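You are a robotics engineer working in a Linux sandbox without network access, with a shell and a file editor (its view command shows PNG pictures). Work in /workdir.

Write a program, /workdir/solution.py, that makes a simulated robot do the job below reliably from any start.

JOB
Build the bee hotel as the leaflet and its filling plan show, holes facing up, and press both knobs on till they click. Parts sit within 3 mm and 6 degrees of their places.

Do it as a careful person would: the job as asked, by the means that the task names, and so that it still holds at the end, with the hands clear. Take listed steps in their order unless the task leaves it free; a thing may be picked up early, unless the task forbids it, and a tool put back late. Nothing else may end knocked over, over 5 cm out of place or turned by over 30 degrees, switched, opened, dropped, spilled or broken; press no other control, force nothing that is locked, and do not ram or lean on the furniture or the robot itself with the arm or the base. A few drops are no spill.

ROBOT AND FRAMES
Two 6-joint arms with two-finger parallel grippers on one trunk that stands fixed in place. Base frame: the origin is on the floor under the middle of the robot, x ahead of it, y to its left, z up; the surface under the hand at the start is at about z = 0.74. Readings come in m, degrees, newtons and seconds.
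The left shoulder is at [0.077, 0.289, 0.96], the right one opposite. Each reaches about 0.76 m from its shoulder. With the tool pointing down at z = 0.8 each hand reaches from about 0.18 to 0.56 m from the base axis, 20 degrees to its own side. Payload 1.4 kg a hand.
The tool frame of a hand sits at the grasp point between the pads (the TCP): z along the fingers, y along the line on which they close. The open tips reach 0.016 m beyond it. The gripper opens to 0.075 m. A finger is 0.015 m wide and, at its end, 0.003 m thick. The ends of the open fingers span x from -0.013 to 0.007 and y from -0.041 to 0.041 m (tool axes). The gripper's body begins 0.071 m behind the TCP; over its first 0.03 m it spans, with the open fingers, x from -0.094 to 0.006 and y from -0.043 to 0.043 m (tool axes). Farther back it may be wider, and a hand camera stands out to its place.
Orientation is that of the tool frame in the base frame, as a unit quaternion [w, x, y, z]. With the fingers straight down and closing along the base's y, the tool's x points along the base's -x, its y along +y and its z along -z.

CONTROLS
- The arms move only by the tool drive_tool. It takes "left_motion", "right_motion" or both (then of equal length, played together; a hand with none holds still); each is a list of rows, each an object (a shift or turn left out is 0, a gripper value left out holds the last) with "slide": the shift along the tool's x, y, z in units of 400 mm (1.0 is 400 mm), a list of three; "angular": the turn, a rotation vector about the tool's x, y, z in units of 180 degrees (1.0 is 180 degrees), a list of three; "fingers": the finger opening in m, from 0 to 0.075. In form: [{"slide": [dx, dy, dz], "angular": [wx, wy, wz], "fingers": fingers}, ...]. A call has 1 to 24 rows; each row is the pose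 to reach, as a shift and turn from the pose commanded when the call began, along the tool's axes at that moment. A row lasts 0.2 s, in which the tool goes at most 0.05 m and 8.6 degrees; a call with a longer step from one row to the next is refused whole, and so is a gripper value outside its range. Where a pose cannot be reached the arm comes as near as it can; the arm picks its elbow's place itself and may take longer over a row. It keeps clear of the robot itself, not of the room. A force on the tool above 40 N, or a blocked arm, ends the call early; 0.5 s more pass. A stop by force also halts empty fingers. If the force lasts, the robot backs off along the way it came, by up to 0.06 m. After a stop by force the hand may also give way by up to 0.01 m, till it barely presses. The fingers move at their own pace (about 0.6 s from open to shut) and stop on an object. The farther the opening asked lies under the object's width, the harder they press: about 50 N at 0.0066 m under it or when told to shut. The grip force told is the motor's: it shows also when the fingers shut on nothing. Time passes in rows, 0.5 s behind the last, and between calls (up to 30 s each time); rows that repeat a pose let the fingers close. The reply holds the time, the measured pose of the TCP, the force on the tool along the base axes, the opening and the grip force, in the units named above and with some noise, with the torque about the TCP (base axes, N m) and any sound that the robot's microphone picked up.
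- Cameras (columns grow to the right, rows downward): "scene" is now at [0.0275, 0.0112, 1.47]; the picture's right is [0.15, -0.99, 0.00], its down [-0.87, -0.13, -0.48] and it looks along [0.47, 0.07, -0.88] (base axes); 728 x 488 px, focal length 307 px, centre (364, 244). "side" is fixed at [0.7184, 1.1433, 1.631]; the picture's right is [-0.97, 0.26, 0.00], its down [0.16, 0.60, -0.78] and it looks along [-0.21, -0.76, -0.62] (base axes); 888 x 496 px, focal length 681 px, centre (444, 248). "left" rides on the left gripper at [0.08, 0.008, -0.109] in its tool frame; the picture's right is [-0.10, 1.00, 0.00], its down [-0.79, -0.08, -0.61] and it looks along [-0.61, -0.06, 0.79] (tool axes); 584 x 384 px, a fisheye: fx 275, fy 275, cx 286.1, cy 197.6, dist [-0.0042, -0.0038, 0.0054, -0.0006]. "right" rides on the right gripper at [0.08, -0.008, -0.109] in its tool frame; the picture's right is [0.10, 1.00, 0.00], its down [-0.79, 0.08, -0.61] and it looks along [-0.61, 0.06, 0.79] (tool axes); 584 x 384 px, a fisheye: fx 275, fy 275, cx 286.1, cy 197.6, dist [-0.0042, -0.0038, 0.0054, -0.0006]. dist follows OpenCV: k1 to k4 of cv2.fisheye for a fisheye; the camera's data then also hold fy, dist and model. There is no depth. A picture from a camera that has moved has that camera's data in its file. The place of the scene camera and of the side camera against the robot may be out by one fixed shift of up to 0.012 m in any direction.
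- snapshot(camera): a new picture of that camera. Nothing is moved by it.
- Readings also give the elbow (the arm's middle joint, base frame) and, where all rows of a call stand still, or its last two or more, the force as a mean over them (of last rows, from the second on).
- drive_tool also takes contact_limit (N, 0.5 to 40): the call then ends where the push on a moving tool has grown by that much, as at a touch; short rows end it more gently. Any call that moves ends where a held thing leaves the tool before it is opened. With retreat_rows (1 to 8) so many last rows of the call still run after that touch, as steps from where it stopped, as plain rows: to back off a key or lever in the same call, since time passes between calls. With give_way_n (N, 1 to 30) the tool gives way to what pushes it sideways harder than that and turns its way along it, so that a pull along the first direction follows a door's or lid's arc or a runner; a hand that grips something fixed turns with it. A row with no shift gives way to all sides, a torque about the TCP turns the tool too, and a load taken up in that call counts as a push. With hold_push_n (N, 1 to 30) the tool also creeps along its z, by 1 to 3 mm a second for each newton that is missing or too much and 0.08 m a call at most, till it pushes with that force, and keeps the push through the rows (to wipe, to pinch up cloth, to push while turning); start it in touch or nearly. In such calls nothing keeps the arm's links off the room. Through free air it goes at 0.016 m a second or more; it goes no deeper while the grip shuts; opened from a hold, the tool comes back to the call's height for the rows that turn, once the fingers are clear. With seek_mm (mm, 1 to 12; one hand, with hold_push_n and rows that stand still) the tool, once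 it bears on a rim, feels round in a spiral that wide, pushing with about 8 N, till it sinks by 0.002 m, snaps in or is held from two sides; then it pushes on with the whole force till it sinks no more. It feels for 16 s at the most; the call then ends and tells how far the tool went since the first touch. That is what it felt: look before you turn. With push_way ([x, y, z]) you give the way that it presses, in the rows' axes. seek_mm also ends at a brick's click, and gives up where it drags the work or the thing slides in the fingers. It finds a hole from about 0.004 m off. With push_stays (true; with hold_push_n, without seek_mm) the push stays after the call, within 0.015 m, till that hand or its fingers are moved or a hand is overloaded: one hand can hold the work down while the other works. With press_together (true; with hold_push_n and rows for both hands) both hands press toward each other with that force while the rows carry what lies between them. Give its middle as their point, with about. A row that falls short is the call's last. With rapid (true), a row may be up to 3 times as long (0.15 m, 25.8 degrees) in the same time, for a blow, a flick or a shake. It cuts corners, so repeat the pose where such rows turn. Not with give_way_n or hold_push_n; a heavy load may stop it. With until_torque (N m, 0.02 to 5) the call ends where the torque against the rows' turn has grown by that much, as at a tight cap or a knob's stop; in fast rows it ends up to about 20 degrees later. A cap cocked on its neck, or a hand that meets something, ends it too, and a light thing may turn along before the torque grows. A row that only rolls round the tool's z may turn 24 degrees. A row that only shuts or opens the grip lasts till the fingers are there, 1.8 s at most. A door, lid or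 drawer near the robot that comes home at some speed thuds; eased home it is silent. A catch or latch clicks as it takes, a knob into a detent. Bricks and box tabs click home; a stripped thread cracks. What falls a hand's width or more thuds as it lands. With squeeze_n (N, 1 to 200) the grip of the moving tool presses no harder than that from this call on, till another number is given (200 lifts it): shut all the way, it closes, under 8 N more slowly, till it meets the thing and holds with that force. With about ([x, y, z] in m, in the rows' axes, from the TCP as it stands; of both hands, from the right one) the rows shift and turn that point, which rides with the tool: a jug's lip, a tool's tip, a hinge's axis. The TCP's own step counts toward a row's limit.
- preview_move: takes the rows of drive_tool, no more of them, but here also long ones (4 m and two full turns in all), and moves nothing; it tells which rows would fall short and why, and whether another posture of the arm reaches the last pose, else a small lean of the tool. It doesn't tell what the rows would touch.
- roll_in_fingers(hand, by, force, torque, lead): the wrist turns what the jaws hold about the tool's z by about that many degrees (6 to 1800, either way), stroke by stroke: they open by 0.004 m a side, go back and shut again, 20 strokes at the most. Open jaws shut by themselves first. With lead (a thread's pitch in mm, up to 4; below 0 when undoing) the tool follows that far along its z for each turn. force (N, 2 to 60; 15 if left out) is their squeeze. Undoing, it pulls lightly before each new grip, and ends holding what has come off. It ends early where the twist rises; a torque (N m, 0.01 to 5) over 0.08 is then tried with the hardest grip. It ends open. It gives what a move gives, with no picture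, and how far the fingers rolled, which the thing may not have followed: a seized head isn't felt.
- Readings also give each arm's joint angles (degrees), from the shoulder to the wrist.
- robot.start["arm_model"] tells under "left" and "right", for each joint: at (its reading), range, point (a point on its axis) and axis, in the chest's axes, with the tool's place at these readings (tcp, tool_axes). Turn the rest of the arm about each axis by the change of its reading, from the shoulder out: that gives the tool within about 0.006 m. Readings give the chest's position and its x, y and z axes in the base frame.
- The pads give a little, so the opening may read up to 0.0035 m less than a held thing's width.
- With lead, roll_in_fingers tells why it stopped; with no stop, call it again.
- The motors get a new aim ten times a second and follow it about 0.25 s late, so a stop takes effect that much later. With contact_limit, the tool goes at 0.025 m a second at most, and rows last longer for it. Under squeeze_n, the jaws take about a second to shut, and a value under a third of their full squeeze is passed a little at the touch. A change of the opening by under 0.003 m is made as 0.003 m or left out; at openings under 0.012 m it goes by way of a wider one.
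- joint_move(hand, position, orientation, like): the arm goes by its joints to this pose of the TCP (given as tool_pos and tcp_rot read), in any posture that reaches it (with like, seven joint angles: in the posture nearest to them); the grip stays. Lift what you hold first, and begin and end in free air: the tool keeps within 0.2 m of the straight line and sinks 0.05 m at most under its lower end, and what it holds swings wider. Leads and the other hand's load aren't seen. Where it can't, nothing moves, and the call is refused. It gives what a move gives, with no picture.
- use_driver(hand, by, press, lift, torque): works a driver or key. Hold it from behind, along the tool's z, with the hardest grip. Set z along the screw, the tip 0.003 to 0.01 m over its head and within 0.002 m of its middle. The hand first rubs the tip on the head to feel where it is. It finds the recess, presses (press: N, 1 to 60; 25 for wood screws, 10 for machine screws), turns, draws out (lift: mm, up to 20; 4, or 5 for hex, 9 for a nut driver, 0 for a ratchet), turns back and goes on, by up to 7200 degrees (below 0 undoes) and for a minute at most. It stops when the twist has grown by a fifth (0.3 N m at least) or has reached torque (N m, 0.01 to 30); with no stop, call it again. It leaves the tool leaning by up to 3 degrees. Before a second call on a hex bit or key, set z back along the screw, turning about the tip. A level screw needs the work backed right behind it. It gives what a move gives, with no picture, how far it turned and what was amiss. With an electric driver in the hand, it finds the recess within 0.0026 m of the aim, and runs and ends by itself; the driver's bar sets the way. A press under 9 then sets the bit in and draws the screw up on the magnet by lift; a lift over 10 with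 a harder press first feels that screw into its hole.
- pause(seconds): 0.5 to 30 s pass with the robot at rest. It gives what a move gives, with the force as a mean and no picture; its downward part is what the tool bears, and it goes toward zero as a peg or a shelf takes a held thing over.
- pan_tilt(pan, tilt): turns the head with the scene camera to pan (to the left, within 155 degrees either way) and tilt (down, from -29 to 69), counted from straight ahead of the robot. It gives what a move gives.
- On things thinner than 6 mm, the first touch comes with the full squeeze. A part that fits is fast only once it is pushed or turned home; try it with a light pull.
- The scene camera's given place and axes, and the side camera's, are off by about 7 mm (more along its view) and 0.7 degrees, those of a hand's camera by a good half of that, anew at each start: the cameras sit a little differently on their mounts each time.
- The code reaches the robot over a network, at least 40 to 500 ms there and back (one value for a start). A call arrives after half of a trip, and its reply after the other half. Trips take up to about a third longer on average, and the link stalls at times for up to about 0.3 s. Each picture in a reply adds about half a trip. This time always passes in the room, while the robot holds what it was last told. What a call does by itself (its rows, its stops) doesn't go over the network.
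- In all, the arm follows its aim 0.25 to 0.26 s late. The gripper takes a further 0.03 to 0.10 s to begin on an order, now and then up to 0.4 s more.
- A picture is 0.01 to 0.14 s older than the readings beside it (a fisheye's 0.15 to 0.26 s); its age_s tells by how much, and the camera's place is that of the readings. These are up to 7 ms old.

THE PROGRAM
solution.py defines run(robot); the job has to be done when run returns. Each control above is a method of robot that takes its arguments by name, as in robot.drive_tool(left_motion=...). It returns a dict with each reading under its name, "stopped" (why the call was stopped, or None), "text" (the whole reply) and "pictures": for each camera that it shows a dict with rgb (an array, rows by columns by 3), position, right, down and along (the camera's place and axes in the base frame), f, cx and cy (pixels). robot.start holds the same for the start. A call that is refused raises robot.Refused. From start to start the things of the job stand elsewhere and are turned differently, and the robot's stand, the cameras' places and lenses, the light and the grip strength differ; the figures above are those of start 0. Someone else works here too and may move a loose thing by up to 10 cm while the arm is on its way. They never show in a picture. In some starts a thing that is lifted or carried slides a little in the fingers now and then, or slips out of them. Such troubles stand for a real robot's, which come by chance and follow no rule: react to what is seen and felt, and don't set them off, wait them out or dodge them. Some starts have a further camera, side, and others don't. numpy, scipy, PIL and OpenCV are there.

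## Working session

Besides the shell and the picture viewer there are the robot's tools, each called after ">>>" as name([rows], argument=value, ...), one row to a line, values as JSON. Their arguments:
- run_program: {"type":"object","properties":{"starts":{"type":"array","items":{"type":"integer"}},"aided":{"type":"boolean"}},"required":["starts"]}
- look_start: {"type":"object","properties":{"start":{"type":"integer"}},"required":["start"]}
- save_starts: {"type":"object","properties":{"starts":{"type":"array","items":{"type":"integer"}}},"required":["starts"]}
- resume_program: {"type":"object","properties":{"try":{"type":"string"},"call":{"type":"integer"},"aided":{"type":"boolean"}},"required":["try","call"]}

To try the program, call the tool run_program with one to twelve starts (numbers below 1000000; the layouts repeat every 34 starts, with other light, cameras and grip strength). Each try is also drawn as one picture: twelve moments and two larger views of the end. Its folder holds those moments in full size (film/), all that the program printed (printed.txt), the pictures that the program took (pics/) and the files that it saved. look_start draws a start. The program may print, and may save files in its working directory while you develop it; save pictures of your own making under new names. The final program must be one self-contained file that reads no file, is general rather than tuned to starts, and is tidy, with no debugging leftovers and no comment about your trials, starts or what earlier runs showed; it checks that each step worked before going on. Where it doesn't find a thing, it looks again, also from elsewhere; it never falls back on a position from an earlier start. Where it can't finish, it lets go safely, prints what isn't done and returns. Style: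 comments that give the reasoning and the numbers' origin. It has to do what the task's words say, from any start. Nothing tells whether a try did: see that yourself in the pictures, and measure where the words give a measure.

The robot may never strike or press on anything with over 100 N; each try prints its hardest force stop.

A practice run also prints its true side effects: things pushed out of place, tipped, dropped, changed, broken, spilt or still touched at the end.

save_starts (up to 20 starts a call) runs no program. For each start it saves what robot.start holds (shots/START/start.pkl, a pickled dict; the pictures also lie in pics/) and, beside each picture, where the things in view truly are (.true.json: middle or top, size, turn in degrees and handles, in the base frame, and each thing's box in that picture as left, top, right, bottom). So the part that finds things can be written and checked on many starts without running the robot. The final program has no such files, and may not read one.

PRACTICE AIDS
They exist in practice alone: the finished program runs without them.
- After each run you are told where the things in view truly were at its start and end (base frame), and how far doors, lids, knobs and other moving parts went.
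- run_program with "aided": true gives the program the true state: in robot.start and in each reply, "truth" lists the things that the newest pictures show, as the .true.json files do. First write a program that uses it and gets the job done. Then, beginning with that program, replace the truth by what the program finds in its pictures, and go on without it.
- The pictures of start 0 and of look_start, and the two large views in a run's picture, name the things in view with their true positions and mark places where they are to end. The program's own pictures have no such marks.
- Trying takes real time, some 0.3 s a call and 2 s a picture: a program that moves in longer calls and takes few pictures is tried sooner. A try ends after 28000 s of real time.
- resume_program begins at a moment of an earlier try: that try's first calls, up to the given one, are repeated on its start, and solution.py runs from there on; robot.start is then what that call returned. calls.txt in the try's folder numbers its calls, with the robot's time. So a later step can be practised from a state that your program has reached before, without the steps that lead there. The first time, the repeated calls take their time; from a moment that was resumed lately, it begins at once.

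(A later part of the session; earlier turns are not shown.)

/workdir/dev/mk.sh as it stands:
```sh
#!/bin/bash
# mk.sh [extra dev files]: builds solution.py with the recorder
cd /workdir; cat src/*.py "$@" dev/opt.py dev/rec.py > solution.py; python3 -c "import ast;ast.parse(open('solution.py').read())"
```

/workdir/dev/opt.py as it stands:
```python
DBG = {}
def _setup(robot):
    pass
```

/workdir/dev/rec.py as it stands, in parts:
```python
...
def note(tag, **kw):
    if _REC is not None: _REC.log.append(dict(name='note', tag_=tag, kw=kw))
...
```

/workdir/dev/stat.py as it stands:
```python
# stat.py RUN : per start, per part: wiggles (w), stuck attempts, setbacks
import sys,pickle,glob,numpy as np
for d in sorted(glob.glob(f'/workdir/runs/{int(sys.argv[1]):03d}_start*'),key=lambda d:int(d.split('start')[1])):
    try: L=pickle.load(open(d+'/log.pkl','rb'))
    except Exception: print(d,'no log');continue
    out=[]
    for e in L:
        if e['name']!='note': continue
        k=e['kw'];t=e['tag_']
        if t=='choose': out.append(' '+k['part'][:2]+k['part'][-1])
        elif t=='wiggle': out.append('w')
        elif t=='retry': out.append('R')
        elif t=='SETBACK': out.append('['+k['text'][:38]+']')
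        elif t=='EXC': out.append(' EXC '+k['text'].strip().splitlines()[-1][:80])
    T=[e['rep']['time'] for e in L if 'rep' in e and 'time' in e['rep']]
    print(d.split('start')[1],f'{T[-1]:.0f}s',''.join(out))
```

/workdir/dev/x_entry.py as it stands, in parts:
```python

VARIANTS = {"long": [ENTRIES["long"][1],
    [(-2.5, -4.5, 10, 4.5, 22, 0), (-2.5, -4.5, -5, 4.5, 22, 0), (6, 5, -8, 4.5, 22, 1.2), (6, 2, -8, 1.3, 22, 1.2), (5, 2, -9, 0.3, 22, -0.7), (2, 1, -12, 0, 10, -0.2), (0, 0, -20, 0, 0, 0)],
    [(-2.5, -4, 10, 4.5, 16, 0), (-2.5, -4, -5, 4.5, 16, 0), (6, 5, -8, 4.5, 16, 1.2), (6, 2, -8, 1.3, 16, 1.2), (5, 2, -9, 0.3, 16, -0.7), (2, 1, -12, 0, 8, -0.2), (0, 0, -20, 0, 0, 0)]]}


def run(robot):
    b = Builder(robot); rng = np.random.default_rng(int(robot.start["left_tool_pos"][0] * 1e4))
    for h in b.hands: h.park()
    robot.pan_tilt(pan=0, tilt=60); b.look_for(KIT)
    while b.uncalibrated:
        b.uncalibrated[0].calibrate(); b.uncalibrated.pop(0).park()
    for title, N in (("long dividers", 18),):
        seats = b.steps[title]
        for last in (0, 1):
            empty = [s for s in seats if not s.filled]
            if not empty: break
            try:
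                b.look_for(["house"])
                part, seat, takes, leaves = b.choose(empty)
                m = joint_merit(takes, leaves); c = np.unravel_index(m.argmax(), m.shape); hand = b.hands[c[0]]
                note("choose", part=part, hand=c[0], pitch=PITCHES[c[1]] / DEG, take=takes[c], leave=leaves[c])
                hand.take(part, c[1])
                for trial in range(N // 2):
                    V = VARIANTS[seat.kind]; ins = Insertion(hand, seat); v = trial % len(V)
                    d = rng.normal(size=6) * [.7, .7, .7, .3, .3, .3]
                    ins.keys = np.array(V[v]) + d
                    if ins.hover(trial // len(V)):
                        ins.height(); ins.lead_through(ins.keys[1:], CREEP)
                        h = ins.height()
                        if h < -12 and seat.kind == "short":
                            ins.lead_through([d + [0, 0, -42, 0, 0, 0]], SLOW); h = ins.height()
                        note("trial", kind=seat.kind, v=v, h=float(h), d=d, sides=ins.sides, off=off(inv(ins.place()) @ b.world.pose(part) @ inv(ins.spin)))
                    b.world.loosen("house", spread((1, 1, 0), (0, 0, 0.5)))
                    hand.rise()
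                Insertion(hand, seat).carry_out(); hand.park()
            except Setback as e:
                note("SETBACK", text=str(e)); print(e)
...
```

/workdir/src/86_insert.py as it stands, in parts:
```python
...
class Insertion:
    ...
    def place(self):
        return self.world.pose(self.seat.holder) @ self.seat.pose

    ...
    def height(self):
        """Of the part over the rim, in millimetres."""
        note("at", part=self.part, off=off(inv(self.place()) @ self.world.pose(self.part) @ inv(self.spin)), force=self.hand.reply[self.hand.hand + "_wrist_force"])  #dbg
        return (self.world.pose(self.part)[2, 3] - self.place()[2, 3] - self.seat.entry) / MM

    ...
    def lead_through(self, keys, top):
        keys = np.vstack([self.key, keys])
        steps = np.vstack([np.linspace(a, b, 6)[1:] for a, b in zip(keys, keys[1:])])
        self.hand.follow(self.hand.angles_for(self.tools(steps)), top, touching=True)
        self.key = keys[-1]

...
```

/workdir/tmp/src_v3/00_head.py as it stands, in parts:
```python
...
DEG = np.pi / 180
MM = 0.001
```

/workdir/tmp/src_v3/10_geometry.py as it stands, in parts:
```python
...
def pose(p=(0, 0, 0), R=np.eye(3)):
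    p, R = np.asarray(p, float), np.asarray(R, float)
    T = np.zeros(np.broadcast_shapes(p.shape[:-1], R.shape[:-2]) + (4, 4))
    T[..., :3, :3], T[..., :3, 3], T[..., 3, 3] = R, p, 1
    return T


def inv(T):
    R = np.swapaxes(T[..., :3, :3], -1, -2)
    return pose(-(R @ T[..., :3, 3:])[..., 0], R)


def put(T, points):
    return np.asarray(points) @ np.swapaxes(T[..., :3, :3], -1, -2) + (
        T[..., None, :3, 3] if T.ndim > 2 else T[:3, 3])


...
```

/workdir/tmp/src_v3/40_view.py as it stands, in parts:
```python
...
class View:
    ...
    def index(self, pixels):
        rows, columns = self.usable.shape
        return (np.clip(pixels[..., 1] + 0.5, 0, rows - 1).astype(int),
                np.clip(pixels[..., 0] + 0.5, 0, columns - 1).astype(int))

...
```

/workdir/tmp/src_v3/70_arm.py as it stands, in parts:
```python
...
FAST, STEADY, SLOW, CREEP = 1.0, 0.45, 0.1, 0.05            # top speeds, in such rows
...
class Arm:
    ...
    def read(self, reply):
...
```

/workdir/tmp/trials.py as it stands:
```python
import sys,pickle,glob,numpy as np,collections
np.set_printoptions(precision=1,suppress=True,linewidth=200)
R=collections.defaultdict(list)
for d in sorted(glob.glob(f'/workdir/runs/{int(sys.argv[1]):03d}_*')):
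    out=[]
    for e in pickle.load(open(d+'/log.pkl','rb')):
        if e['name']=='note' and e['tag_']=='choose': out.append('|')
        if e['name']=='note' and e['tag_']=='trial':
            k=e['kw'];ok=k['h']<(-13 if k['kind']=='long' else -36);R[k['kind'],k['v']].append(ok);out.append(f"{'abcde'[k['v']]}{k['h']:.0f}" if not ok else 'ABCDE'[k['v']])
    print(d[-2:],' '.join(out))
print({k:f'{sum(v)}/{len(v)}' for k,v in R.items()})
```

>>> run_program(starts=[59,61,73,77,80,50,46,54])

```text
start 59: the program ran to its end; ended at 1013 s after 282 calls; force stops 0; side effects: none; picture: runs/016_start59/film.png
truly, at the start (base frame, m): long divider middle [0.206, -0.29, 0.776], turned -90.0 degrees; short divider middle [0.292, -0.29, 0.776], turned -90.0 degrees; long divider middle [0.249, -0.29, 0.776], turned -90.0 degrees; short divider middle [0.335, -0.29, 0.776], turned -90.0 degrees; drilled block middle [0.396, -0.339, 0.782], turned 10.0 degrees; clay block middle [0.496, 0.179, 0.782], turned -145.0 degrees; drilled block middle [0.214, -0.045, 0.782], turned 75.0 degrees; reed bundle middle [0.487, -0.298, 0.782], turned -140.0 degrees; drilled log middle [0.217, -0.131, 0.783], turned 147.0 degrees; reed bundle middle [0.422, -0.193, 0.782], turned 97.0 degrees; drilled log middle [0.535, 0.345, 0.783], turned -125.0 degrees; reed bundle middle [0.507, -0.188, 0.782], turned -114.0 degrees; drilled block middle [0.454, 0.293, 0.782], turned 172.0 degrees; bird guard middle [0.285, 0.284, 0.754], turned -70.0 degrees; red knob middle [0.471, 0.391, 0.751], turned -90.0 degrees; red knob middle [0.207, 0.5, 0.751], turned 143.0 degrees
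truly, at the end (base frame, m): long divider middle [0.389, 0.0, 0.778], turned 90.0 degrees; short divider middle [0.291, -0.29, 0.776], turned -90.0 degrees; long divider middle [0.331, 0.0, 0.778], turned -90.0 degrees; short divider middle [0.334, -0.29, 0.776], turned -90.0 degrees; drilled block middle [0.396, -0.339, 0.782], turned 10.0 degrees; clay block middle [0.496, 0.179, 0.782], turned -145.0 degrees; drilled block middle [0.214, -0.045, 0.782], turned 75.0 degrees; reed bundle middle [0.487, -0.298, 0.782], turned -140.0 degrees; drilled log middle [0.217, -0.131, 0.783], turned 147.0 degrees; reed bundle middle [0.422, -0.193, 0.782], turned 97.0 degrees; drilled log middle [0.535, 0.345, 0.783], turned -125.0 degrees; reed bundle middle [0.507, -0.188, 0.782], turned -114.0 degrees; drilled block middle [0.454, 0.293, 0.782], turned 172.0 degrees; bird guard middle [0.285, 0.284, 0.754], turned -70.0 degrees; red knob middle [0.471, 0.391, 0.751], turned -90.0 degrees; red knob middle [0.207, 0.5, 0.751], turned 143.0 degrees

start 61: the program ran to its end; ended at 1182 s after 294 calls; force stops 0; side effects: none; picture: runs/016_start61/film.png
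truly, at the start (base frame, m): long divider middle [0.204, -0.222, 0.776], turned -94.0 degrees; short divider middle [0.289, -0.228, 0.776], turned -94.0 degrees; long divider middle [0.247, -0.225, 0.776], turned -94.0 degrees; short divider middle [0.332, -0.231, 0.776], turned -94.0 degrees; drilled block middle [0.388, -0.397, 0.782], turned -65.0 degrees; clay block middle [0.47, 0.332, 0.782], turned 147.0 degrees; drilled block middle [0.294, -0.36, 0.782], turned -101.0 degrees; reed bundle middle [0.415, -0.148, 0.782], turned -31.0 degrees; drilled log middle [0.202, 0.018, 0.783], turned -46.0 degrees; reed bundle middle [0.417, -0.29, 0.782], turned -67.0 degrees; drilled log middle [0.43, 0.562, 0.783], turned 178.0 degrees; reed bundle middle [0.511, -0.203, 0.782], turned -171.0 degrees; drilled block middle [0.481, 0.454, 0.782], turned -85.0 degrees; bird guard middle [0.293, 0.318, 0.754], turned -94.0 degrees; red knob middle [0.206, 0.493, 0.751], turned 76.0 degrees; red knob middle [0.409, 0.502, 0.751], turned 130.0 degrees
truly, at the end (base frame, m): long divider middle [0.389, 0.05, 0.778], turned -90.0 degrees; short divider middle [0.289, -0.228, 0.776], turned -94.0 degrees; long divider middle [0.331, 0.051, 0.778], turned -90.0 degrees; short divider middle [0.332, -0.231, 0.776], turned -94.0 degrees; drilled block middle [0.388, -0.397, 0.782], turned -65.0 degrees; clay block middle [0.47, 0.332, 0.782], turned 147.0 degrees; drilled block middle [0.294, -0.36, 0.782], turned -101.0 degrees; reed bundle middle [0.415, -0.148, 0.782], turned -31.0 degrees; drilled log middle [0.202, 0.018, 0.783], turned -46.0 degrees; reed bundle middle [0.417, -0.29, 0.782], turned -67.0 degrees; drilled log middle [0.43, 0.562, 0.783], turned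 178.0 degrees; reed bundle middle [0.511, -0.203, 0.782], turned -171.0 degrees; drilled block middle [0.481, 0.454, 0.782], turned -85.0 degrees; bird guard middle [0.293, 0.318, 0.754], turned -94.0 degrees; red knob middle [0.206, 0.493, 0.751], turned 76.0 degrees; red knob middle [0.409, 0.502, 0.751], turned 130.0 degrees

start 73: the program ran to its end; ended at 1180 s after 317 calls; force stops 0; side effects: none; picture: runs/016_start73/film.png
truly, at the start (base frame, m): long divider middle [0.287, -0.17, 0.776], turned -84.0 degrees; short divider middle [0.373, -0.161, 0.776], turned -84.0 degrees; long divider middle [0.33, -0.165, 0.776], turned -84.0 degrees; short divider middle [0.415, -0.157, 0.776], turned -84.0 degrees; drilled block middle [0.517, -0.28, 0.782], turned 6.0 degrees; clay block middle [0.618, 0.36, 0.782], turned 166.0 degrees; drilled block middle [0.502, -0.198, 0.782], turned -87.0 degrees; reed bundle middle [0.431, -0.364, 0.782], turned 108.0 degrees; drilled log middle [0.62, -0.243, 0.783], turned -163.0 degrees; reed bundle middle [0.631, -0.17, 0.782], turned -18.0 degrees; drilled log middle [0.631, 0.568, 0.783], turned -17.0 degrees; reed bundle middle [0.493, -0.1, 0.782], turned -69.0 degrees; drilled block middle [0.422, 0.556, 0.782], turned 142.0 degrees; bird guard middle [0.363, 0.364, 0.754], turned -84.0 degrees; red knob middle [0.526, 0.347, 0.751], turned -55.0 degrees; red knob middle [0.327, 0.602, 0.751], turned -2.0 degrees
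truly, at the end (base frame, m): long divider middle [0.489, 0.101, 0.778], turned -90.0 degrees; short divider middle [0.372, -0.161, 0.776], turned -85.0 degrees; long divider middle [0.431, 0.101, 0.778], turned -90.0 degrees; short divider middle [0.415, -0.157, 0.776], turned -85.0 degrees; drilled block middle [0.517, -0.28, 0.782], turned 6.0 degrees; clay block middle [0.618, 0.36, 0.782], turned 166.0 degrees; drilled block middle [0.502, -0.198, 0.782], turned -87.0 degrees; reed bundle middle [0.431, -0.364, 0.782], turned 108.0 degrees; drilled log middle [0.62, -0.243, 0.783], turned -163.0 degrees; reed bundle middle [0.631, -0.17, 0.782], turned -18.0 degrees; drilled log middle [0.631, 0.568, 0.783], turned -17.0 degrees; reed bundle middle [0.493, -0.1, 0.782], turned -69.0 degrees; drilled block middle [0.422, 0.556, 0.782], turned 142.0 degrees; bird guard middle [0.363, 0.364, 0.754], turned -84.0 degrees; red knob middle [0.526, 0.347, 0.751], turned -55.0 degrees; red knob middle [0.327, 0.602, 0.751], turned -2.0 degrees

start 77: the program ran to its end; ended at 977 s after 271 calls; force stops 0; side effects: none; picture: runs/016_start77/film.png
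truly, at the start (base frame, m): long divider middle [0.205, -0.397, 0.776], turned -75.0 degrees; short divider middle [0.289, -0.375, 0.776], turned -75.0 degrees; long divider middle [0.247, -0.386, 0.776], turned -75.0 degrees; short divider middle [0.33, -0.364, 0.776], turned -75.0 degrees; drilled block middle [0.543, -0.38, 0.782], turned -99.0 degrees; clay block middle [0.212, -0.133, 0.782], turned -55.0 degrees; drilled block middle [0.396, -0.536, 0.782], turned -123.0 degrees; reed bundle middle [0.319, -0.561, 0.782], turned -144.0 degrees; drilled log middle [0.189, -0.239, 0.783], turned 77.0 degrees; reed bundle middle [0.44, -0.412, 0.782], turned -162.0 degrees; drilled log middle [0.439, 0.083, 0.783], turned 41.0 degrees; reed bundle middle [0.421, -0.299, 0.782], turned -99.0 degrees; drilled block middle [0.53, 0.276, 0.782], turned -20.0 degrees; bird guard middle [0.268, 0.201, 0.754], turned -97.0 degrees; red knob middle [0.521, 0.112, 0.751], turned 69.0 degrees; red knob middle [0.37, 0.371, 0.751], turned -168.0 degrees
truly, at the end (base frame, m): long divider middle [0.389, -0.1, 0.778], turned 90.0 degrees; short divider middle [0.288, -0.375, 0.776], turned -75.0 degrees; long divider middle [0.331, -0.1, 0.778], turned 90.0 degrees; short divider middle [0.33, -0.364, 0.776], turned -75.0 degrees; drilled block middle [0.543, -0.38, 0.782], turned -99.0 degrees; clay block middle [0.212, -0.133, 0.782], turned -55.0 degrees; drilled block middle [0.396, -0.536, 0.782], turned -123.0 degrees; reed bundle middle [0.319, -0.561, 0.782], turned -144.0 degrees; drilled log middle [0.189, -0.239, 0.783], turned 77.0 degrees; reed bundle middle [0.44, -0.412, 0.782], turned -162.0 degrees; drilled log middle [0.439, 0.083, 0.783], turned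 41.0 degrees; reed bundle middle [0.421, -0.299, 0.782], turned -99.0 degrees; drilled block middle [0.53, 0.276, 0.782], turned -20.0 degrees; bird guard middle [0.268, 0.201, 0.754], turned -97.0 degrees; red knob middle [0.521, 0.112, 0.751], turned 69.0 degrees; red knob middle [0.37, 0.371, 0.751], turned -168.0 degrees

start 80: the program ran to its end; ended at 1317 s after 330 calls; force stops 0; side effects: none; picture: runs/016_start80/film.png
truly, at the start (base frame, m): long divider middle [0.232, -0.237, 0.776], turned -86.0 degrees; short divider middle [0.318, -0.231, 0.776], turned -86.0 degrees; long divider middle [0.275, -0.234, 0.776], turned -86.0 degrees; short divider middle [0.361, -0.229, 0.776], turned -86.0 degrees; drilled block middle [0.583, -0.419, 0.782], turned 26.0 degrees; clay block middle [0.499, 0.218, 0.782], turned 61.0 degrees; drilled block middle [0.292, -0.462, 0.782], turned -2.0 degrees; reed bundle middle [0.59, -0.199, 0.782], turned -53.0 degrees; drilled log middle [0.363, -0.484, 0.783], turned 123.0 degrees; reed bundle middle [0.586, -0.311, 0.782], turned 96.0 degrees; drilled log middle [0.529, 0.329, 0.783], turned 102.0 degrees; reed bundle middle [0.416, -0.364, 0.782], turned -141.0 degrees; drilled block middle [0.687, 0.408, 0.782], turned -39.0 degrees; bird guard middle [0.317, 0.287, 0.754], turned -99.0 degrees; red knob middle [0.52, 0.434, 0.751], turned 156.0 degrees; red knob middle [0.576, 0.239, 0.751], turned -148.0 degrees
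truly, at the end (base frame, m): long divider middle [0.439, 0.001, 0.778], turned -90.0 degrees; short divider middle [0.318, -0.232, 0.776], turned -86.0 degrees; long divider middle [0.381, 0.001, 0.778], turned 90.0 degrees; short divider middle [0.361, -0.229, 0.776], turned -86.0 degrees; drilled block middle [0.583, -0.419, 0.782], turned 26.0 degrees; clay block middle [0.499, 0.218, 0.782], turned 61.0 degrees; drilled block middle [0.292, -0.462, 0.782], turned -2.0 degrees; reed bundle middle [0.59, -0.199, 0.782], turned -53.0 degrees; drilled log middle [0.363, -0.484, 0.783], turned 123.0 degrees; reed bundle middle [0.586, -0.311, 0.782], turned 96.0 degrees; drilled log middle [0.529, 0.329, 0.783], turned 102.0 degrees; reed bundle middle [0.416, -0.364, 0.782], turned -141.0 degrees; drilled block middle [0.687, 0.408, 0.782], turned -39.0 degrees; bird guard middle [0.317, 0.287, 0.754], turned -99.0 degrees; red knob middle [0.52, 0.434, 0.751], turned 156.0 degrees; red knob middle [0.576, 0.239, 0.751], turned -148.0 degrees

start 50: the program ran to its end; ended at 1260 s after 327 calls; force stops 0; side effects: none; picture: runs/016_start50/film.png
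truly, at the start (base frame, m): long divider middle [0.306, -0.29, 0.776], turned -90.0 degrees; short divider middle [0.392, -0.29, 0.776], turned -90.0 degrees; long divider middle [0.349, -0.29, 0.776], turned -90.0 degrees; short divider middle [0.435, -0.29, 0.776], turned -90.0 degrees; drilled block middle [0.622, -0.444, 0.782], turned -38.0 degrees; clay block middle [0.553, 0.167, 0.782], turned -176.0 degrees; drilled block middle [0.402, -0.427, 0.782], turned -66.0 degrees; reed bundle middle [0.614, -0.36, 0.782], turned -151.0 degrees; drilled log middle [0.428, -0.157, 0.783], turned 75.0 degrees; reed bundle middle [0.503, -0.221, 0.782], turned 16.0 degrees; drilled log middle [0.517, 0.361, 0.783], turned -175.0 degrees; reed bundle middle [0.623, -0.24, 0.782], turned -134.0 degrees; drilled block middle [0.632, 0.31, 0.782], turned -115.0 degrees; bird guard middle [0.353, 0.31, 0.754], turned -86.0 degrees; red knob middle [0.56, 0.439, 0.751], turned -99.0 degrees; red knob middle [0.418, 0.514, 0.751], turned 160.0 degrees
truly, at the end (base frame, m): long divider middle [0.489, 0.0, 0.778], turned -90.0 degrees; short divider middle [0.391, -0.29, 0.776], turned -90.0 degrees; long divider middle [0.432, 0.0, 0.778], turned 90.0 degrees; short divider middle [0.434, -0.29, 0.776], turned -90.0 degrees; drilled block middle [0.622, -0.444, 0.782], turned -38.0 degrees; clay block middle [0.553, 0.167, 0.782], turned -176.0 degrees; drilled block middle [0.402, -0.427, 0.782], turned -66.0 degrees; reed bundle middle [0.614, -0.36, 0.782], turned -151.0 degrees; drilled log middle [0.428, -0.157, 0.783], turned 75.0 degrees; reed bundle middle [0.503, -0.221, 0.782], turned 16.0 degrees; drilled log middle [0.517, 0.361, 0.783], turned -175.0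 degrees; reed bundle middle [0.623, -0.24, 0.782], turned -134.0 degrees; drilled block middle [0.632, 0.31, 0.782], turned -115.0 degrees; bird guard middle [0.353, 0.31, 0.754], turned -86.0 degrees; red knob middle [0.56, 0.439, 0.751], turned -99.0 degrees; red knob middle [0.418, 0.514, 0.751], turned 160.0 degrees

start 46: the program ran to its end; ended at 1134 s after 291 calls; force stops 0; side effects: none; picture: runs/016_start46/film.png
truly, at the start (base frame, m): long divider middle [0.232, -0.237, 0.776], turned -86.0 degrees; short divider middle [0.318, -0.231, 0.776], turned -86.0 degrees; long divider middle [0.275, -0.234, 0.776], turned -86.0 degrees; short divider middle [0.361, -0.229, 0.776], turned -86.0 degrees; drilled block middle [0.583, -0.419, 0.782], turned 26.0 degrees; clay block middle [0.499, 0.218, 0.782], turned 61.0 degrees; drilled block middle [0.292, -0.462, 0.782], turned -2.0 degrees; reed bundle middle [0.59, -0.199, 0.782], turned -53.0 degrees; drilled log middle [0.363, -0.484, 0.783], turned 123.0 degrees; reed bundle middle [0.586, -0.311, 0.782], turned 96.0 degrees; drilled log middle [0.529, 0.329, 0.783], turned 102.0 degrees; reed bundle middle [0.416, -0.364, 0.782], turned -141.0 degrees; drilled block middle [0.687, 0.408, 0.782], turned -39.0 degrees; bird guard middle [0.317, 0.287, 0.754], turned -99.0 degrees; red knob middle [0.52, 0.434, 0.751], turned 156.0 degrees; red knob middle [0.576, 0.239, 0.751], turned -148.0 degrees
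truly, at the end (base frame, m): long divider middle [0.44, 0.001, 0.778], turned -90.0 degrees; short divider middle [0.318, -0.231, 0.776], turned -86.0 degrees; long divider middle [0.381, 0.001, 0.778], turned 90.0 degrees; short divider middle [0.361, -0.229, 0.776], turned -86.0 degrees; drilled block middle [0.583, -0.419, 0.782], turned 26.0 degrees; clay block middle [0.499, 0.218, 0.782], turned 61.0 degrees; drilled block middle [0.292, -0.462, 0.782], turned -2.0 degrees; reed bundle middle [0.59, -0.199, 0.782], turned -53.0 degrees; drilled log middle [0.363, -0.484, 0.783], turned 123.0 degrees; reed bundle middle [0.586, -0.311, 0.782], turned 96.0 degrees; drilled log middle [0.529, 0.329, 0.783], turned 102.0 degrees; reed bundle middle [0.416, -0.364, 0.782], turned -141.0 degrees; drilled block middle [0.687, 0.408, 0.782], turned -39.0 degrees; bird guard middle [0.317, 0.287, 0.754], turned -99.0 degrees; red knob middle [0.52, 0.434, 0.751], turned 156.0 degrees; red knob middle [0.576, 0.239, 0.751], turned -148.0 degrees

start 54: the program ran to its end; ended at 1263 s after 320 calls; force stops 0; side effects: none; picture: runs/016_start54/film.png
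truly, at the start (base frame, m): long divider middle [0.303, -0.25, 0.776], turned -102.0 degrees; short divider middle [0.387, -0.268, 0.776], turned -102.0 degrees; long divider middle [0.345, -0.259, 0.776], turned -102.0 degrees; short divider middle [0.429, -0.276, 0.776], turned -102.0 degrees; drilled block middle [0.551, -0.381, 0.782], turned -71.0 degrees; clay block middle [0.567, 0.22, 0.782], turned -22.0 degrees; drilled block middle [0.559, -0.229, 0.782], turned -100.0 degrees; reed bundle middle [0.528, -0.304, 0.782], turned -66.0 degrees; drilled log middle [0.402, -0.44, 0.783], turned -59.0 degrees; reed bundle middle [0.497, -0.516, 0.782], turned 27.0 degrees; drilled log middle [0.555, 0.392, 0.783], turned -177.0 degrees; reed bundle middle [0.551, -0.159, 0.782], turned -160.0 degrees; drilled block middle [0.595, 0.502, 0.782], turned -35.0 degrees; bird guard middle [0.421, 0.264, 0.754], turned -89.0 degrees; red knob middle [0.402, 0.455, 0.751], turned 95.0 degrees; red knob middle [0.287, 0.089, 0.751], turned -129.0 degrees
truly, at the end (base frame, m): long divider middle [0.489, 0.0, 0.778], turned -90.0 degrees; short divider middle [0.387, -0.267, 0.776], turned -102.0 degrees; long divider middle [0.431, 0.0, 0.778], turned -90.0 degrees; short divider middle [0.429, -0.276, 0.776], turned -102.0 degrees; drilled block middle [0.551, -0.381, 0.782], turned -71.0 degrees; clay block middle [0.567, 0.22, 0.782], turned -22.0 degrees; drilled block middle [0.559, -0.229, 0.782], turned -100.0 degrees; reed bundle middle [0.528, -0.304, 0.782], turned -66.0 degrees; drilled log middle [0.402, -0.44, 0.783], turned -59.0 degrees; reed bundle middle [0.497, -0.516, 0.782], turned 27.0 degrees; drilled log middle [0.555, 0.392, 0.783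], turned -177.0 degrees; reed bundle middle [0.551, -0.159, 0.782], turned -160.0 degrees; drilled block middle [0.595, 0.502, 0.782], turned -35.0 degrees; bird guard middle [0.421, 0.264, 0.754], turned -89.0 degrees; red knob middle [0.402, 0.455, 0.751], turned 95.0 degrees; red knob middle [0.287, 0.089, 0.751], turned -129.0 degrees
```

```bash
cd /workdir; python3 tmp/trials.py 16; python3 dev/stat.py 16; cat dev/show.py; python3 dev/show.py 16 80 0 400 fit,state | cut -c1-220 | head -120
```

```text
46 | a-5 B C A B c-3 A b-3 c-3 | a-4 B c-4 A b-3 c-4 a-5 B c-4
50 | A B C a-4 B C A b-5 C | a-2 B C A B c-5 a-4 B c-5
54 | A B c-5 a-4 B c-3 a-5 B C | a-1 B c-2 A B c-6 A B C
59 | a-3 B C A b-6 C A B C | A B C a-4 B c-3 a-5 B C
61 | A B C A B C A B C | a-3 B C A B c-1 A B C
73 | A B C A B C A B C | A B C a-4 B C A B C
77 | A B C A B C a-9 B C | A B C A B c-5 a-5 b-5 C
80 | A B C A B C A B C | a-4 B C a-5 b-5 C a-8 b-7 C
{('long', 0): '29/48', ('long', 1): '41/48', ('long', 2): '34/48'}
46 1134s  lo2 lo1w
50 1260s  lo2w lo1ww
54 1263s  lo2w lo1w
59 1013s  lo2ww lo1w
61 1182s  lo2w lo1w
73 1180s  lo1w lo2wwRww
77 977s  lo2 lo1wwR
80 1317s  lo2ww lo1wwRw
# show.py RUN START [from] [to] [tags]: the notes of a try
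import sys,pickle,glob,numpy as np
np.set_printoptions(precision=1,suppress=True,linewidth=200)
def fmt(v):
    if isinstance(v,float): return f'{v:.1f}'
    if isinstance(v,(np.ndarray,list)) and np.ndim(v)==1: return '['+' '.join(f'{x:.1f}' for x in v)+']'
    return str(v)
def lines(n,s,skip=()):
    L=pickle.load(open(glob.glob(f'/workdir/runs/{n:03d}_start{s}')[0]+'/log.pkl','rb'));call=0;out=[];pic=None
    for e in L[1:]:
        if e['name']!='note':
            call+=1
            if 'refused' in e: out.append(f"{call} REFUSED {e['refused'][:200]}")
            elif e['rep'].get('heard'): out.append(f"{call} HEARD {e['rep']['heard']}")
            continue
        k=e['kw']
        if e['tag_'] in skip or e['tag_'] in ('state','EXC'): continue
        if e['tag_']=='fit':
            t=f"{k['name'].replace(' ','')}:{k['match']:.2f}"+('*' if k['lw'] else '')
            if pic==k['pic'] and out: out[-1]+=' '+t
            else: out.append(f"{call} p{k['pic']}{k['_cam'][0]} {t}")
            pic=k['pic']
        else: pic=None;out.append(f"{call} {e['tag_']} "+' '.join(fmt(v) if a in('part','off','text') else f'{a}={fmt(v)}' for a,v in k.items() if a[0]!='_'))
    return out
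if __name__=='__main__':
    a=sys.argv;lo=int(a[3]) if len(a)>3 else 0;hi=int(a[4]) if len(a)>4 else 10**6
    for l in lines(int(a[1]),a[2],a[5].split(',') if len(a)>5 else ()):
        if lo<=int(l.split()[0])<=hi: print(l)
19 choose long 2 hand=1 pitch=5.0 take=13.7 leave=13.7
26 grip long 2 width=11.2 [-0.9 -1.1 0.5 0.3 -0.1 0.2]
30 held long 2 loose=False [0.2 -0.1 -0.5 -0.1 -0.3 -0.3]
30 hover sides=(-1, 1) room=26.8
33 held long 2 loose=False [0.2 -0.0 -0.4 -0.1 -0.3 -0.2]
33 at long 2 [1.8 -4.1 75.0 -23.0 -2.3 -0.6] force=[4.1 5.1 -0.7]
39 at long 2 [-0.6 1.1 41.2 -0.8 0.2 -0.3] force=[-6.3 -6.5 -1.6]
39 trial kind=long v=0 h=-18.8 d=[0.2 1.4 -0.9 0.0 0.9 0.3] sides=(-1, 1) [-0.6 1.1 41.2 -0.8 0.2 -0.3]
42 held long 2 loose=False [0.3 0.0 -0.6 0.0 -0.3 -0.1]
42 hover sides=(-1, 1) room=25.6
45 held long 2 loose=False [0.2 0.0 -0.6 -0.0 -0.3 -0.1]
45 at long 2 [2.1 -4.1 80.1 -21.3 -4.7 -0.6] force=[3.7 5.2 -0.6]
51 at long 2 [-0.6 1.4 41.3 0.5 -0.3 -0.3] force=[-5.7 -4.9 -1.9]
51 trial kind=long v=1 h=-18.7 d=[0.3 0.2 0.3 0.3 -0.4 0.0] sides=(-1, 1) [-0.6 1.4 41.3 0.5 -0.3 -0.3]
54 held long 2 loose=False [0.4 0.0 -0.7 -0.0 -0.4 -0.1]
54 hover sides=(-1, 1) room=25.7
56 held long 2 loose=False [0.4 0.1 -0.8 0.1 -0.4 -0.1]
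56 at long 2 [2.7 -4.8 80.4 -15.9 -4.7 -0.6] force=[4.2 3.9 -0.4]
61 at long 2 [-0.3 0.8 42.6 0.0 -0.2 0.0] force=[-6.3 -5.3 -1.0]
61 trial kind=long v=2 h=-17.4 d=[-0.2 -0.7 1.5 0.0 0.1 -0.1] sides=(-1, 1) [-0.3 0.8 42.6 0.0 -0.2 0.0]
64 held long 2 loose=False [0.3 0.0 -0.7 0.0 -0.3 -0.2]
64 hover sides=(-1, 1) room=25.8
67 held long 2 loose=False [0.3 0.1 -0.6 0.0 -0.4 -0.2]
67 at long 2 [3.5 -3.1 75.3 -21.4 -2.8 0.5] force=[3.6 4.0 -0.3]
73 at long 2 [0.0 1.3 41.4 0.1 -0.2 0.6] force=[-5.7 -4.9 0.1]
73 trial kind=long v=0 h=-18.6 d=[-0.6 0.4 -1.7 0.1 -0.2 -0.8] sides=(-1, 1) [0.0 1.3 41.4 0.1 -0.2 0.6]
76 held long 2 loose=False [0.7 0.0 -4.9 0.0 -1.0 -0.1]
76 hover sides=(1, 1) room=23.2
78 held long 2 loose=False [0.5 0.0 -4.7 0.1 -0.8 -0.2]
78 at long 2 [-0.8 -3.7 80.9 -21.5 5.1 0.9] force=[2.3 3.6 -0.5]
84 at long 2 [-0.0 0.7 41.3 -0.1 0.7 -0.4] force=[-4.1 -4.1 -1.6]
84 trial kind=long v=1 h=-18.7 d=[0.4 0.6 -0.6 0.6 -0.3 -0.3] sides=(1, 1) [-0.0 0.7 41.3 -0.1 0.7 -0.4]
87 held long 2 loose=False [0.7 0.0 -4.8 0.0 -0.9 -0.1]
87 hover sides=(-1, 1) room=23.8
90 held long 2 loose=False [0.7 0.1 -5.0 0.1 -0.9 -0.1]
90 at long 2 [4.3 -4.5 79.5 -15.5 -4.3 -0.4] force=[4.0 4.9 -0.9]
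96 at long 2 [-0.1 1.5 40.0 0.5 0.3 -0.2] force=[-6.2 -4.4 -1.6]
96 trial kind=long v=2 h=-20.0 d=[-0.5 0.0 -0.0 -0.3 -0.2 -0.0] sides=(-1, 1) [-0.1 1.5 40.0 0.5 0.3 -0.2]
99 held long 2 loose=False [0.7 0.0 -4.9 0.0 -0.9 -0.1]
99 hover sides=(-1, 1) room=23.9
102 held long 2 loose=False [0.7 0.0 -4.9 0.1 -0.9 -0.2]
102 at long 2 [2.5 -5.7 78.6 -21.8 -2.9 -0.3] force=[3.8 4.6 -0.5]
108 at long 2 [-0.7 0.7 43.8 -0.1 -0.4 -0.1] force=[-4.8 -4.4 -0.6]
108 trial kind=long v=0 h=-16.2 d=[0.2 -0.5 0.8 0.2 -0.2 -0.0] sides=(-1, 1) [-0.7 0.7 43.8 -0.1 -0.4 -0.1]
111 held long 2 loose=False [0.8 0.0 -5.0 0.0 -1.0 -0.2]
111 hover sides=(-1, 1) room=25.0
114 held long 2 loose=False [0.6 0.1 -5.0 0.1 -0.9 -0.1]
114 at long 2 [1.9 -2.9 77.8 -22.1 -4.3 -0.6] force=[3.5 4.3 0.3]
120 at long 2 [-0.3 1.0 40.4 -0.3 -0.1 -0.0] force=[-5.5 -4.9 -1.6]
120 trial kind=long v=1 h=-19.5 d=[-0.4 1.2 -1.0 0.1 0.2 0.1] sides=(-1, 1) [-0.3 1.0 40.4 -0.3 -0.1 -0.0]
123 held long 2 loose=False [0.8 0.1 -5.0 0.0 -0.9 -0.1]
123 hover sides=(-1, 1) room=24.8
126 held long 2 loose=False [0.7 0.1 -5.0 0.1 -0.9 -0.2]
126 at long 2 [2.1 -4.0 79.3 -16.2 -4.5 -0.6] force=[4.7 5.0 0.0]
132 at long 2 [-1.1 0.9 40.3 0.1 0.1 -0.2] force=[-5.5 -4.5 -1.6]
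132 trial kind=long v=2 h=-19.7 d=[0.7 0.1 0.0 0.1 0.1 0.0] sides=(-1, 1) [-1.1 0.9 40.3 0.1 0.1 -0.2]
135 held long 2 loose=False [0.9 0.0 -5.0 -0.0 -0.9 -0.1]
135 hover sides=(1, 1) room=24.1
138 held long 2 loose=False [0.5 0.0 -4.9 0.1 -0.8 -0.1]
138 at long 2 [-2.8 -4.5 76.7 -21.9 2.8 0.5] force=[3.2 5.1 -0.2]
144 at long 2 [5.5 -2.0 55.2 -0.8 -1.7 -0.1] force=[-4.5 -5.1 2.5]
144 wiggle 
146 at long 2 [5.8 0.1 57.0 0.0 -1.1 0.4] force=[5.7 4.9 2.1]
146 wiggle 
149 at long 2 [0.7 1.3 51.8 0.1 0.1 0.1] force=[6.5 6.6 -1.0]
150 at long 2 [0.7 0.9 34.4 -0.1 -0.1 0.3] force=[0.2 -0.1 1.8]
151 at long 2 [1.0 1.0 17.3 0.0 -0.2 0.3] force=[0.4 -1.7 1.3]
152 at long 2 [0.4 0.8 -0.2 0.0 -0.0 0.2] force=[0.1 0.6 1.8]
155 placed long 2 [-0.1 -0.2 -0.2 0.3 0.1 -0.0]
158 choose long 1 hand=1 pitch=5.0 take=13.7 leave=8.9
165 grip long 1 width=11.3 [0.1 0.0 -0.4 -0.1 0.0 -0.2]
169 held long 1 loose=True [-0.8 -0.0 -5.7 0.0 0.8 -0.2]
169 hover sides=(1, 1) room=12.2
172 held long 1 loose=False [-0.3 0.0 -5.2 0.0 0.5 -0.1]
172 at long 1 [-2.0 -6.0 76.1 -21.9 2.7 0.9] force=[5.2 4.8 -0.6]
179 at long 1 [4.5 -3.6 55.6 -0.9 -1.6 0.1] force=[-7.2 -6.2 1.0]
179 trial kind=long v=0 h=-4.5 d=[0.3 -0.3 -0.6 -0.1 -0.1 0.2] sides=(1, 1) [4.5 -3.6 55.6 -0.9 -1.6 0.1]
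182 held long 1 loose=False [-0.4 0.2 -5.1 -0.4 0.7 0.6]
182 hover sides=(1, 1) room=14.8
185 held long 1 loose=False [-0.5 0.5 -5.1 -0.4 0.7 0.6]
185 at long 1 [-1.1 -7.1 82.5 -22.6 4.0 0.9] force=[3.7 4.2 0.7]
192 at long 1 [-0.3 0.2 43.2 -0.4 -0.1 0.3] force=[-7.8 -5.0 -1.8]
192 trial kind=long v=1 h=-16.8 d=[-0.2 -0.9 1.3 -0.0 0.4 0.1] sides=(1, 1) [-0.3 0.2 43.2 -0.4 -0.1 0.3]
195 held long 1 loose=False [-0.8 -0.0 -5.3 -0.0 1.0 -0.1]
195 hover sides=(1, 1) room=14.6
197 held long 1 loose=False [-0.5 0.5 -4.9 -0.4 0.7 0.5]
197 at long 1 [-2.2 -4.7 80.6 -16.4 4.5 1.4] force=[5.4 5.8 1.2]
203 at long 1 [-0.8 0.5 41.6 -0.8 0.1 0.3] force=[-5.0 -3.7 -1.0]
203 trial kind=long v=2 h=-18.4 d=[-0.3 0.3 0.8 0.0 0.7 0.1] sides=(1, 1) [-0.8 0.5 41.6 -0.8 0.1 0.3]
206 held long 1 loose=False [-0.7 0.0 -5.3 0.0 1.1 -0.1]
206 hover sides=(1, 1) room=10.0
209 held long 1 loose=False [-0.6 0.3 -5.2 -0.4 1.0 0.6]
209 at long 1 [-1.0 -5.4 77.9 -20.8 2.9 1.1] force=[5.4 4.7 -0.2]
217 at long 1 [4.1 -2.6 55.4 -0.0 -1.3 -0.3] force=[-7.6 -6.5 1.7]
217 trial kind=long v=0 h=-4.6 d=[0.3 -0.6 0.6 0.0 -0.8 -0.2] sides=(1, 1) [4.1 -2.6 55.4 -0.0 -1.3 -0.3]
220 held long 1 loose=False [-0.9 -0.0 -5.2 0.0 1.2 -0.2]
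220 hover sides=(1, 1) room=10.2
223 held long 1 loose=False [-0.0 0.6 -5.8 -0.5 0.2 0.3]
223 at long 1 [-2.1 -4.9 81.1 -21.2 5.9 1.0] force=[4.6 5.6 -0.6]
231 at long 1 [4.5 -1.5 54.8 -0.5 -0.5 -0.3] force=[-7.0 -6.3 1.4]
231 trial kind=long v=1 h=-5.2 d=[0.6 0.3 1.0 0.6 -0.3 -0.2] sides=(1, 1) [4.5 -1.5 54.8 -0.5 -0.5 -0.3]
234 held long 1 loose=False [-1.0 -0.0 -5.3 0.0 1.3 -0.2]
234 hover sides=(1, 1) room=11.2
236 held long 1 loose=False [-0.8 0.4 -5.0 -0.4 1.2 0.5]
236 at long 1 [-3.5 -4.0 82.0 -15.5 5.0 1.3] force=[4.7 5.2 0.7]
243 at long 1 [-1.0 0.5 43.1 -0.2 0.4 0.2] force=[-7.8 -6.3 -2.8]
243 trial kind=long v=2 h=-16.9 d=[-1.2 0.2 0.5 0.7 -0.0 -0.1] sides=(1, 1) [-1.0 0.5 43.1 -0.2 0.4 0.2]
246 held long 1 loose=True [-1.8 0.0 -5.7 0.1 1.9 -0.2]
246 hover sides=(1, 1) room=13.0
249 held long 1 loose=False [0.0 0.4 -6.4 -0.7 0.1 0.3]
249 at long 1 [-4.0 -3.4 75.2 -21.2 3.6 0.2] force=[5.2 5.6 -1.0]
256 at long 1 [3.0 -0.0 51.7 -0.5 -1.6 -0.5] force=[-6.9 -5.3 1.3]
256 trial kind=long v=0 h=-8.3 d=[-0.8 0.1 -1.3 -0.6 -0.0 -0.4] sides=(1, 1) [3.0 -0.0 51.7 -0.5 -1.6 -0.5]
259 held long 1 loose=False [-0.9 -0.0 -5.3 -0.0 1.1 -0.1]
259 hover sides=(1, 1) room=13.0
262 held long 1 loose=False [-0.3 0.4 -5.0 -0.6 0.4 0.5]
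262 at long 1 [-1.5 -2.4 80.8 -21.2 5.0 1.0] force=[4.1 5.2 0.2]
270 at long 1 [6.4 0.8 53.2 -0.5 -1.8 -0.1] force=[-7.6 -6.9 1.0]
270 trial kind=long v=1 h=-6.8 d=[0.9 1.6 0.3 -0.2 -0.3 -0.5] sides=(1, 1) [6.4 0.8 53.2 -0.5 -1.8 -0.1]
273 held long 1 loose=True [-2.2 -0.0 -5.6 0.0 2.2 -0.2]
```

```bash
cd /workdir && cat dev/tr.py; python3 - <<'EOF'
import sys,pickle,glob,numpy as np
np.set_printoptions(precision=1,suppress=True,linewidth=200)
for d in sorted(glob.glob('/workdir/runs/016_*')):
    L=[e for e in pickle.load(open(d+'/log.pkl','rb')) if e['name']=='note']
    for i,e in enumerate(L):
        k=e['kw']
        if e['tag_']=='choose': ch=(k['hand'],k['pitch'])
        if e['tag_']=='held': hd=k['off']
        if e['tag_']=='trial' and k['h']>-13 and k['v']>0:
            sx,sy=k['sides'];m=np.array([sx,sy,1,-sy,sx,sx*sy]);print(d[-2:],ch,k['v'],k['sides'],'off',k['off']*m-[0,0,60,0,0,0],'d',k['d'],'held',hd[[0,2,4]])
EOF
```

```text
# tr.py RUN START from to word: true pose of things (name contains word, above the table or moved) at each call
import sys,pickle,glob,numpy as np
a=sys.argv;L=pickle.load(open(glob.glob(f'/workdir/runs/{int(a[1]):03d}_start{a[2]}')[0]+'/log.pkl','rb'));call=0;last={}
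for e in L[1:]:
    if e['name']=='note': continue
    call+=1
    for t in e.get('rep',{}).get('truth') or []:
        if a[5] in t['name']:
            key=(t['name'],tuple(t['centre']),t.get('yaw'),t.get('tilt'))
            if key not in last and int(a[3])<=call<=int(a[4]): print(call,e['name'][:4],{k:v for k,v in t.items() if k not in('box','name','size','handles')} if len(a)>6 else (t['centre'],t.get('yaw'),t.get('tilt'),t.get('foot_top_z')))
            last[key]=1
46 (np.int64(1), np.float64(5.0)) 2 (1, 1) off [ 1.6 -1.9 -2.7  1.  -0.1 -1.3] d [ 0.7 -0.2 -0.8  0.5 -0.1 -0.6] held [ 0.3 -0.7 -0.3]
46 (np.int64(1), np.float64(5.0)) 1 (1, 1) off [-0.1 -2.9 -2.6  0.8 -0.5  0.2] d [-0.9 -0.4  0.  -0.4 -0.4  0.4] held [-0.1 -0.2 -0.2]
46 (np.int64(1), np.float64(5.0)) 2 (1, 1) off [ 0.7 -2.7 -2.7  2.  -0.1 -0.4] d [ 1.6  0.   0.1 -0.2  0.4  0.1] held [-0.3 -0.6  0.3]
46 (np.int64(1), np.float64(5.0)) 2 (1, 1) off [ 1.7 -1.  -3.7  0.7 -1.2 -0.7] d [-0.3  0.7  0.4 -0.1 -0.2 -0.6] held [-0.1  0.5  0. ]
46 (np.int64(1), np.float64(5.0)) 1 (1, 1) off [ 1.  -0.8 -3.4  0.5 -0.8 -0.4] d [ 0.1  0.2  0.   0.2 -0.   0. ] held [-0.1  0.5  0.2]
46 (np.int64(1), np.float64(5.0)) 2 (-1, 1) off [-4.4 -1.6 -3.8  0.8  1.   0.5] d [-0.4  0.8 -0.3 -0.2  0.1  0.4] held [-0.   0.5  0.1]
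46 (np.int64(1), np.float64(5.0)) 2 (1, 1) off [ 1.2 -1.4 -4.   0.9 -1.  -1.2] d [ 0.7  0.9  0.  -0.3  0.3 -0.6] held [-0.1  0.5  0.1]
50 (np.int64(1), np.float64(5.0)) 1 (1, 1) off [ 6.3 -2.6 -5.4  1.6 -2.  -0.4] d [ 0.5  0.2  1.1 -0.3  0.5 -0.5] held [ 0.6 -5.8 -0.8]
50 (np.int64(1), np.float64(24.0)) 2 (1, 1) off [ 7.8 -4.7 -4.7  0.6 -2.2  0.8] d [ 0.7 -0.1  0.8 -0.2 -0.6  0.5] held [ 0.   0.  -0.1]
50 (np.int64(1), np.float64(24.0)) 2 (1, 1) off [ 6.  -2.2 -5.   1.  -1.8  0. ] d [-1.1  1.3  0.7  0.1 -0.   0. ] held [ 0.1 -0.1  0.2]
54 (np.int64(1), np.float64(5.0)) 2 (-1, 1) off [-5.  -0.8 -4.6  0.4  1.8 -0.2] d [-0.3 -0.  -0.8  0.3 -0.3 -0. ] held [-0.4 -0.5  0.3]
54 (np.int64(1), np.float64(5.0)) 2 (1, 1) off [ 1.2 -0.7 -2.9  0.9 -0.5 -0.3] d [-0.2  0.1 -1.6  0.2 -0.3 -0. ] held [-0.4 -0.5  0.5]
54 (np.int64(1), np.float64(24.0)) 2 (1, 1) off [ 1.6 -2.9 -1.9  1.4 -0.3 -0.2] d [-0.8 -0.8  0.7  0.4  0.  -0.1] held [-0.3  0.2 -0.1]
54 (np.int64(1), np.float64(24.0)) 2 (1, 1) off [ 1.9  0.6 -5.5 -0.1 -1.7 -0. ] d [-0.7 -0.2  0.3 -0.2 -0.3  0.2] held [-0.2  0.1 -0.2]
59 (np.int64(1), np.float64(5.0)) 1 (-1, 1) off [-4.3 -2.5 -5.8  0.8  1.1  0.4] d [ 0.9  0.5 -1.1 -0.5  0.   0.4] held [ 0.1 -4.4  0.3]
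59 (np.int64(1), np.float64(5.0)) 2 (1, 1) off [ 0.2 -1.  -3.5  0.6  0.6  0.6] d [-0.5 -0.7  1.4  0.3 -0.4  0.5] held [-0.2 -0.7  0. ]
61 (np.int64(1), np.float64(5.0)) 2 (1, 1) off [ 0.3 -2.4 -1.3  1.4  0.1 -0. ] d [-0.1 -0.3 -0.6  0.6 -0.3  0.1] held [ 0.  -5.8 -0. ]
77 (np.int64(1), np.float64(-5.0)) 2 (1, 1) off [ 5.9 -3.  -4.5  1.3 -1.2  0.1] d [ 1.  -0.4  1.   0.1  0.2 -0.1] held [ 0.2 -0.2 -0.3]
77 (np.int64(1), np.float64(-5.0)) 1 (1, 1) off [ 6.6 -3.4 -5.2  1.3 -1.7  0.4] d [-0.  -0.4  1.4 -0.2 -0.   0. ] held [ 0.2 -0.5 -0.3]
80 (np.int64(1), np.float64(5.0)) 1 (1, 1) off [ 4.5 -1.5 -5.2  0.5 -0.5 -0.3] d [ 0.6  0.3  1.   0.6 -0.3 -0.2] held [-0.  -5.8  0.2]
80 (np.int64(1), np.float64(5.0)) 1 (1, 1) off [ 6.4  0.8 -6.8  0.5 -1.8 -0.1] d [ 0.9  1.6  0.3 -0.2 -0.3 -0.5] held [-0.3 -5.   0.4]
```

```bash
cd /workdir && python3 - <<'EOF'
s=open('/workdir/dev/x_entry.py').read()
i=s.index('VARIANTS');j=s.index('def run')
s=s[:i]+'''VARIANTS = {"long": [
    [(-2.5, -4.5, 10, 4.5, 22, 0), (-2.5, -4.5, -5, 4.5, 22, 0), (6, 5, -8, 4.5, 22, 1.2), (6, 2, -8, 1.3, 22, 1.2), (5, 2, -9, 0.3, 22, -0.7), (2, 1, -12, 0, 10, -0.2), (0, 0, -20, 0, 0, 0)],
    [(-3, -4.5, 10, 4.5, 22, 0), (-3, -4.5, -6, 4.5, 22, 0), (10, 5, -8, 4.5, 22, 1.2), (11, 3, -8, 1.3, 22, 1.2), (11, 4, -9, 0.3, 22, -0.7), (8, 4, -13, 0, 11, -0.2), (0, 0, -22, 0, 0, 0)],
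    [(-3, -5, 10, 4.5, 28, 0), (-3, -5, -6, 4.5, 28, 0), (9, 4, -8, 4.5, 28, 1.2), (9, 3, -8, 1.3, 28, 1.2), (9, 4, -9, 0.3, 22, -0.7), (7, 4, -13, 0, 11, -0.2), (0, 0, -22, 0, 0, 0)]]}


def corners(ins):
    T = inv(ins.place()) @ ins.world.pose(ins.part) @ inv(ins.spin); sx, sy = ins.sides
    P = put(T, np.array([[86 * sx, 6 * sy, 0], [-86 * sx, 6 * sy, 0]]) * MM) / MM * [sx, sy, 1] - [[86, 6, 60], [-86, 6, 60]]
    return np.r_[P.ravel(), np.arcsin(T[1, 2]) / DEG * sy]


'''+s[j:]
s=s.replace('''ins.height(); ins.lead_through(ins.keys[1:], CREEP)
''','''tr = [corners(ins)]
                        for key in ins.keys[1:]:
                            ins.lead_through([key], CREEP); tr.append(corners(ins))
                        note("trace", _tr=np.array(tr), _keys=ins.keys)
''').replace('("long dividers", 18)','("long dividers", 24)').replace("trial // len(V)","trial // len(V) % 2")
open('/workdir/dev/x_entry.py','w').write(s)
EOF
dev/mk.sh dev/x_entry.py
```

```text
(no output)
```

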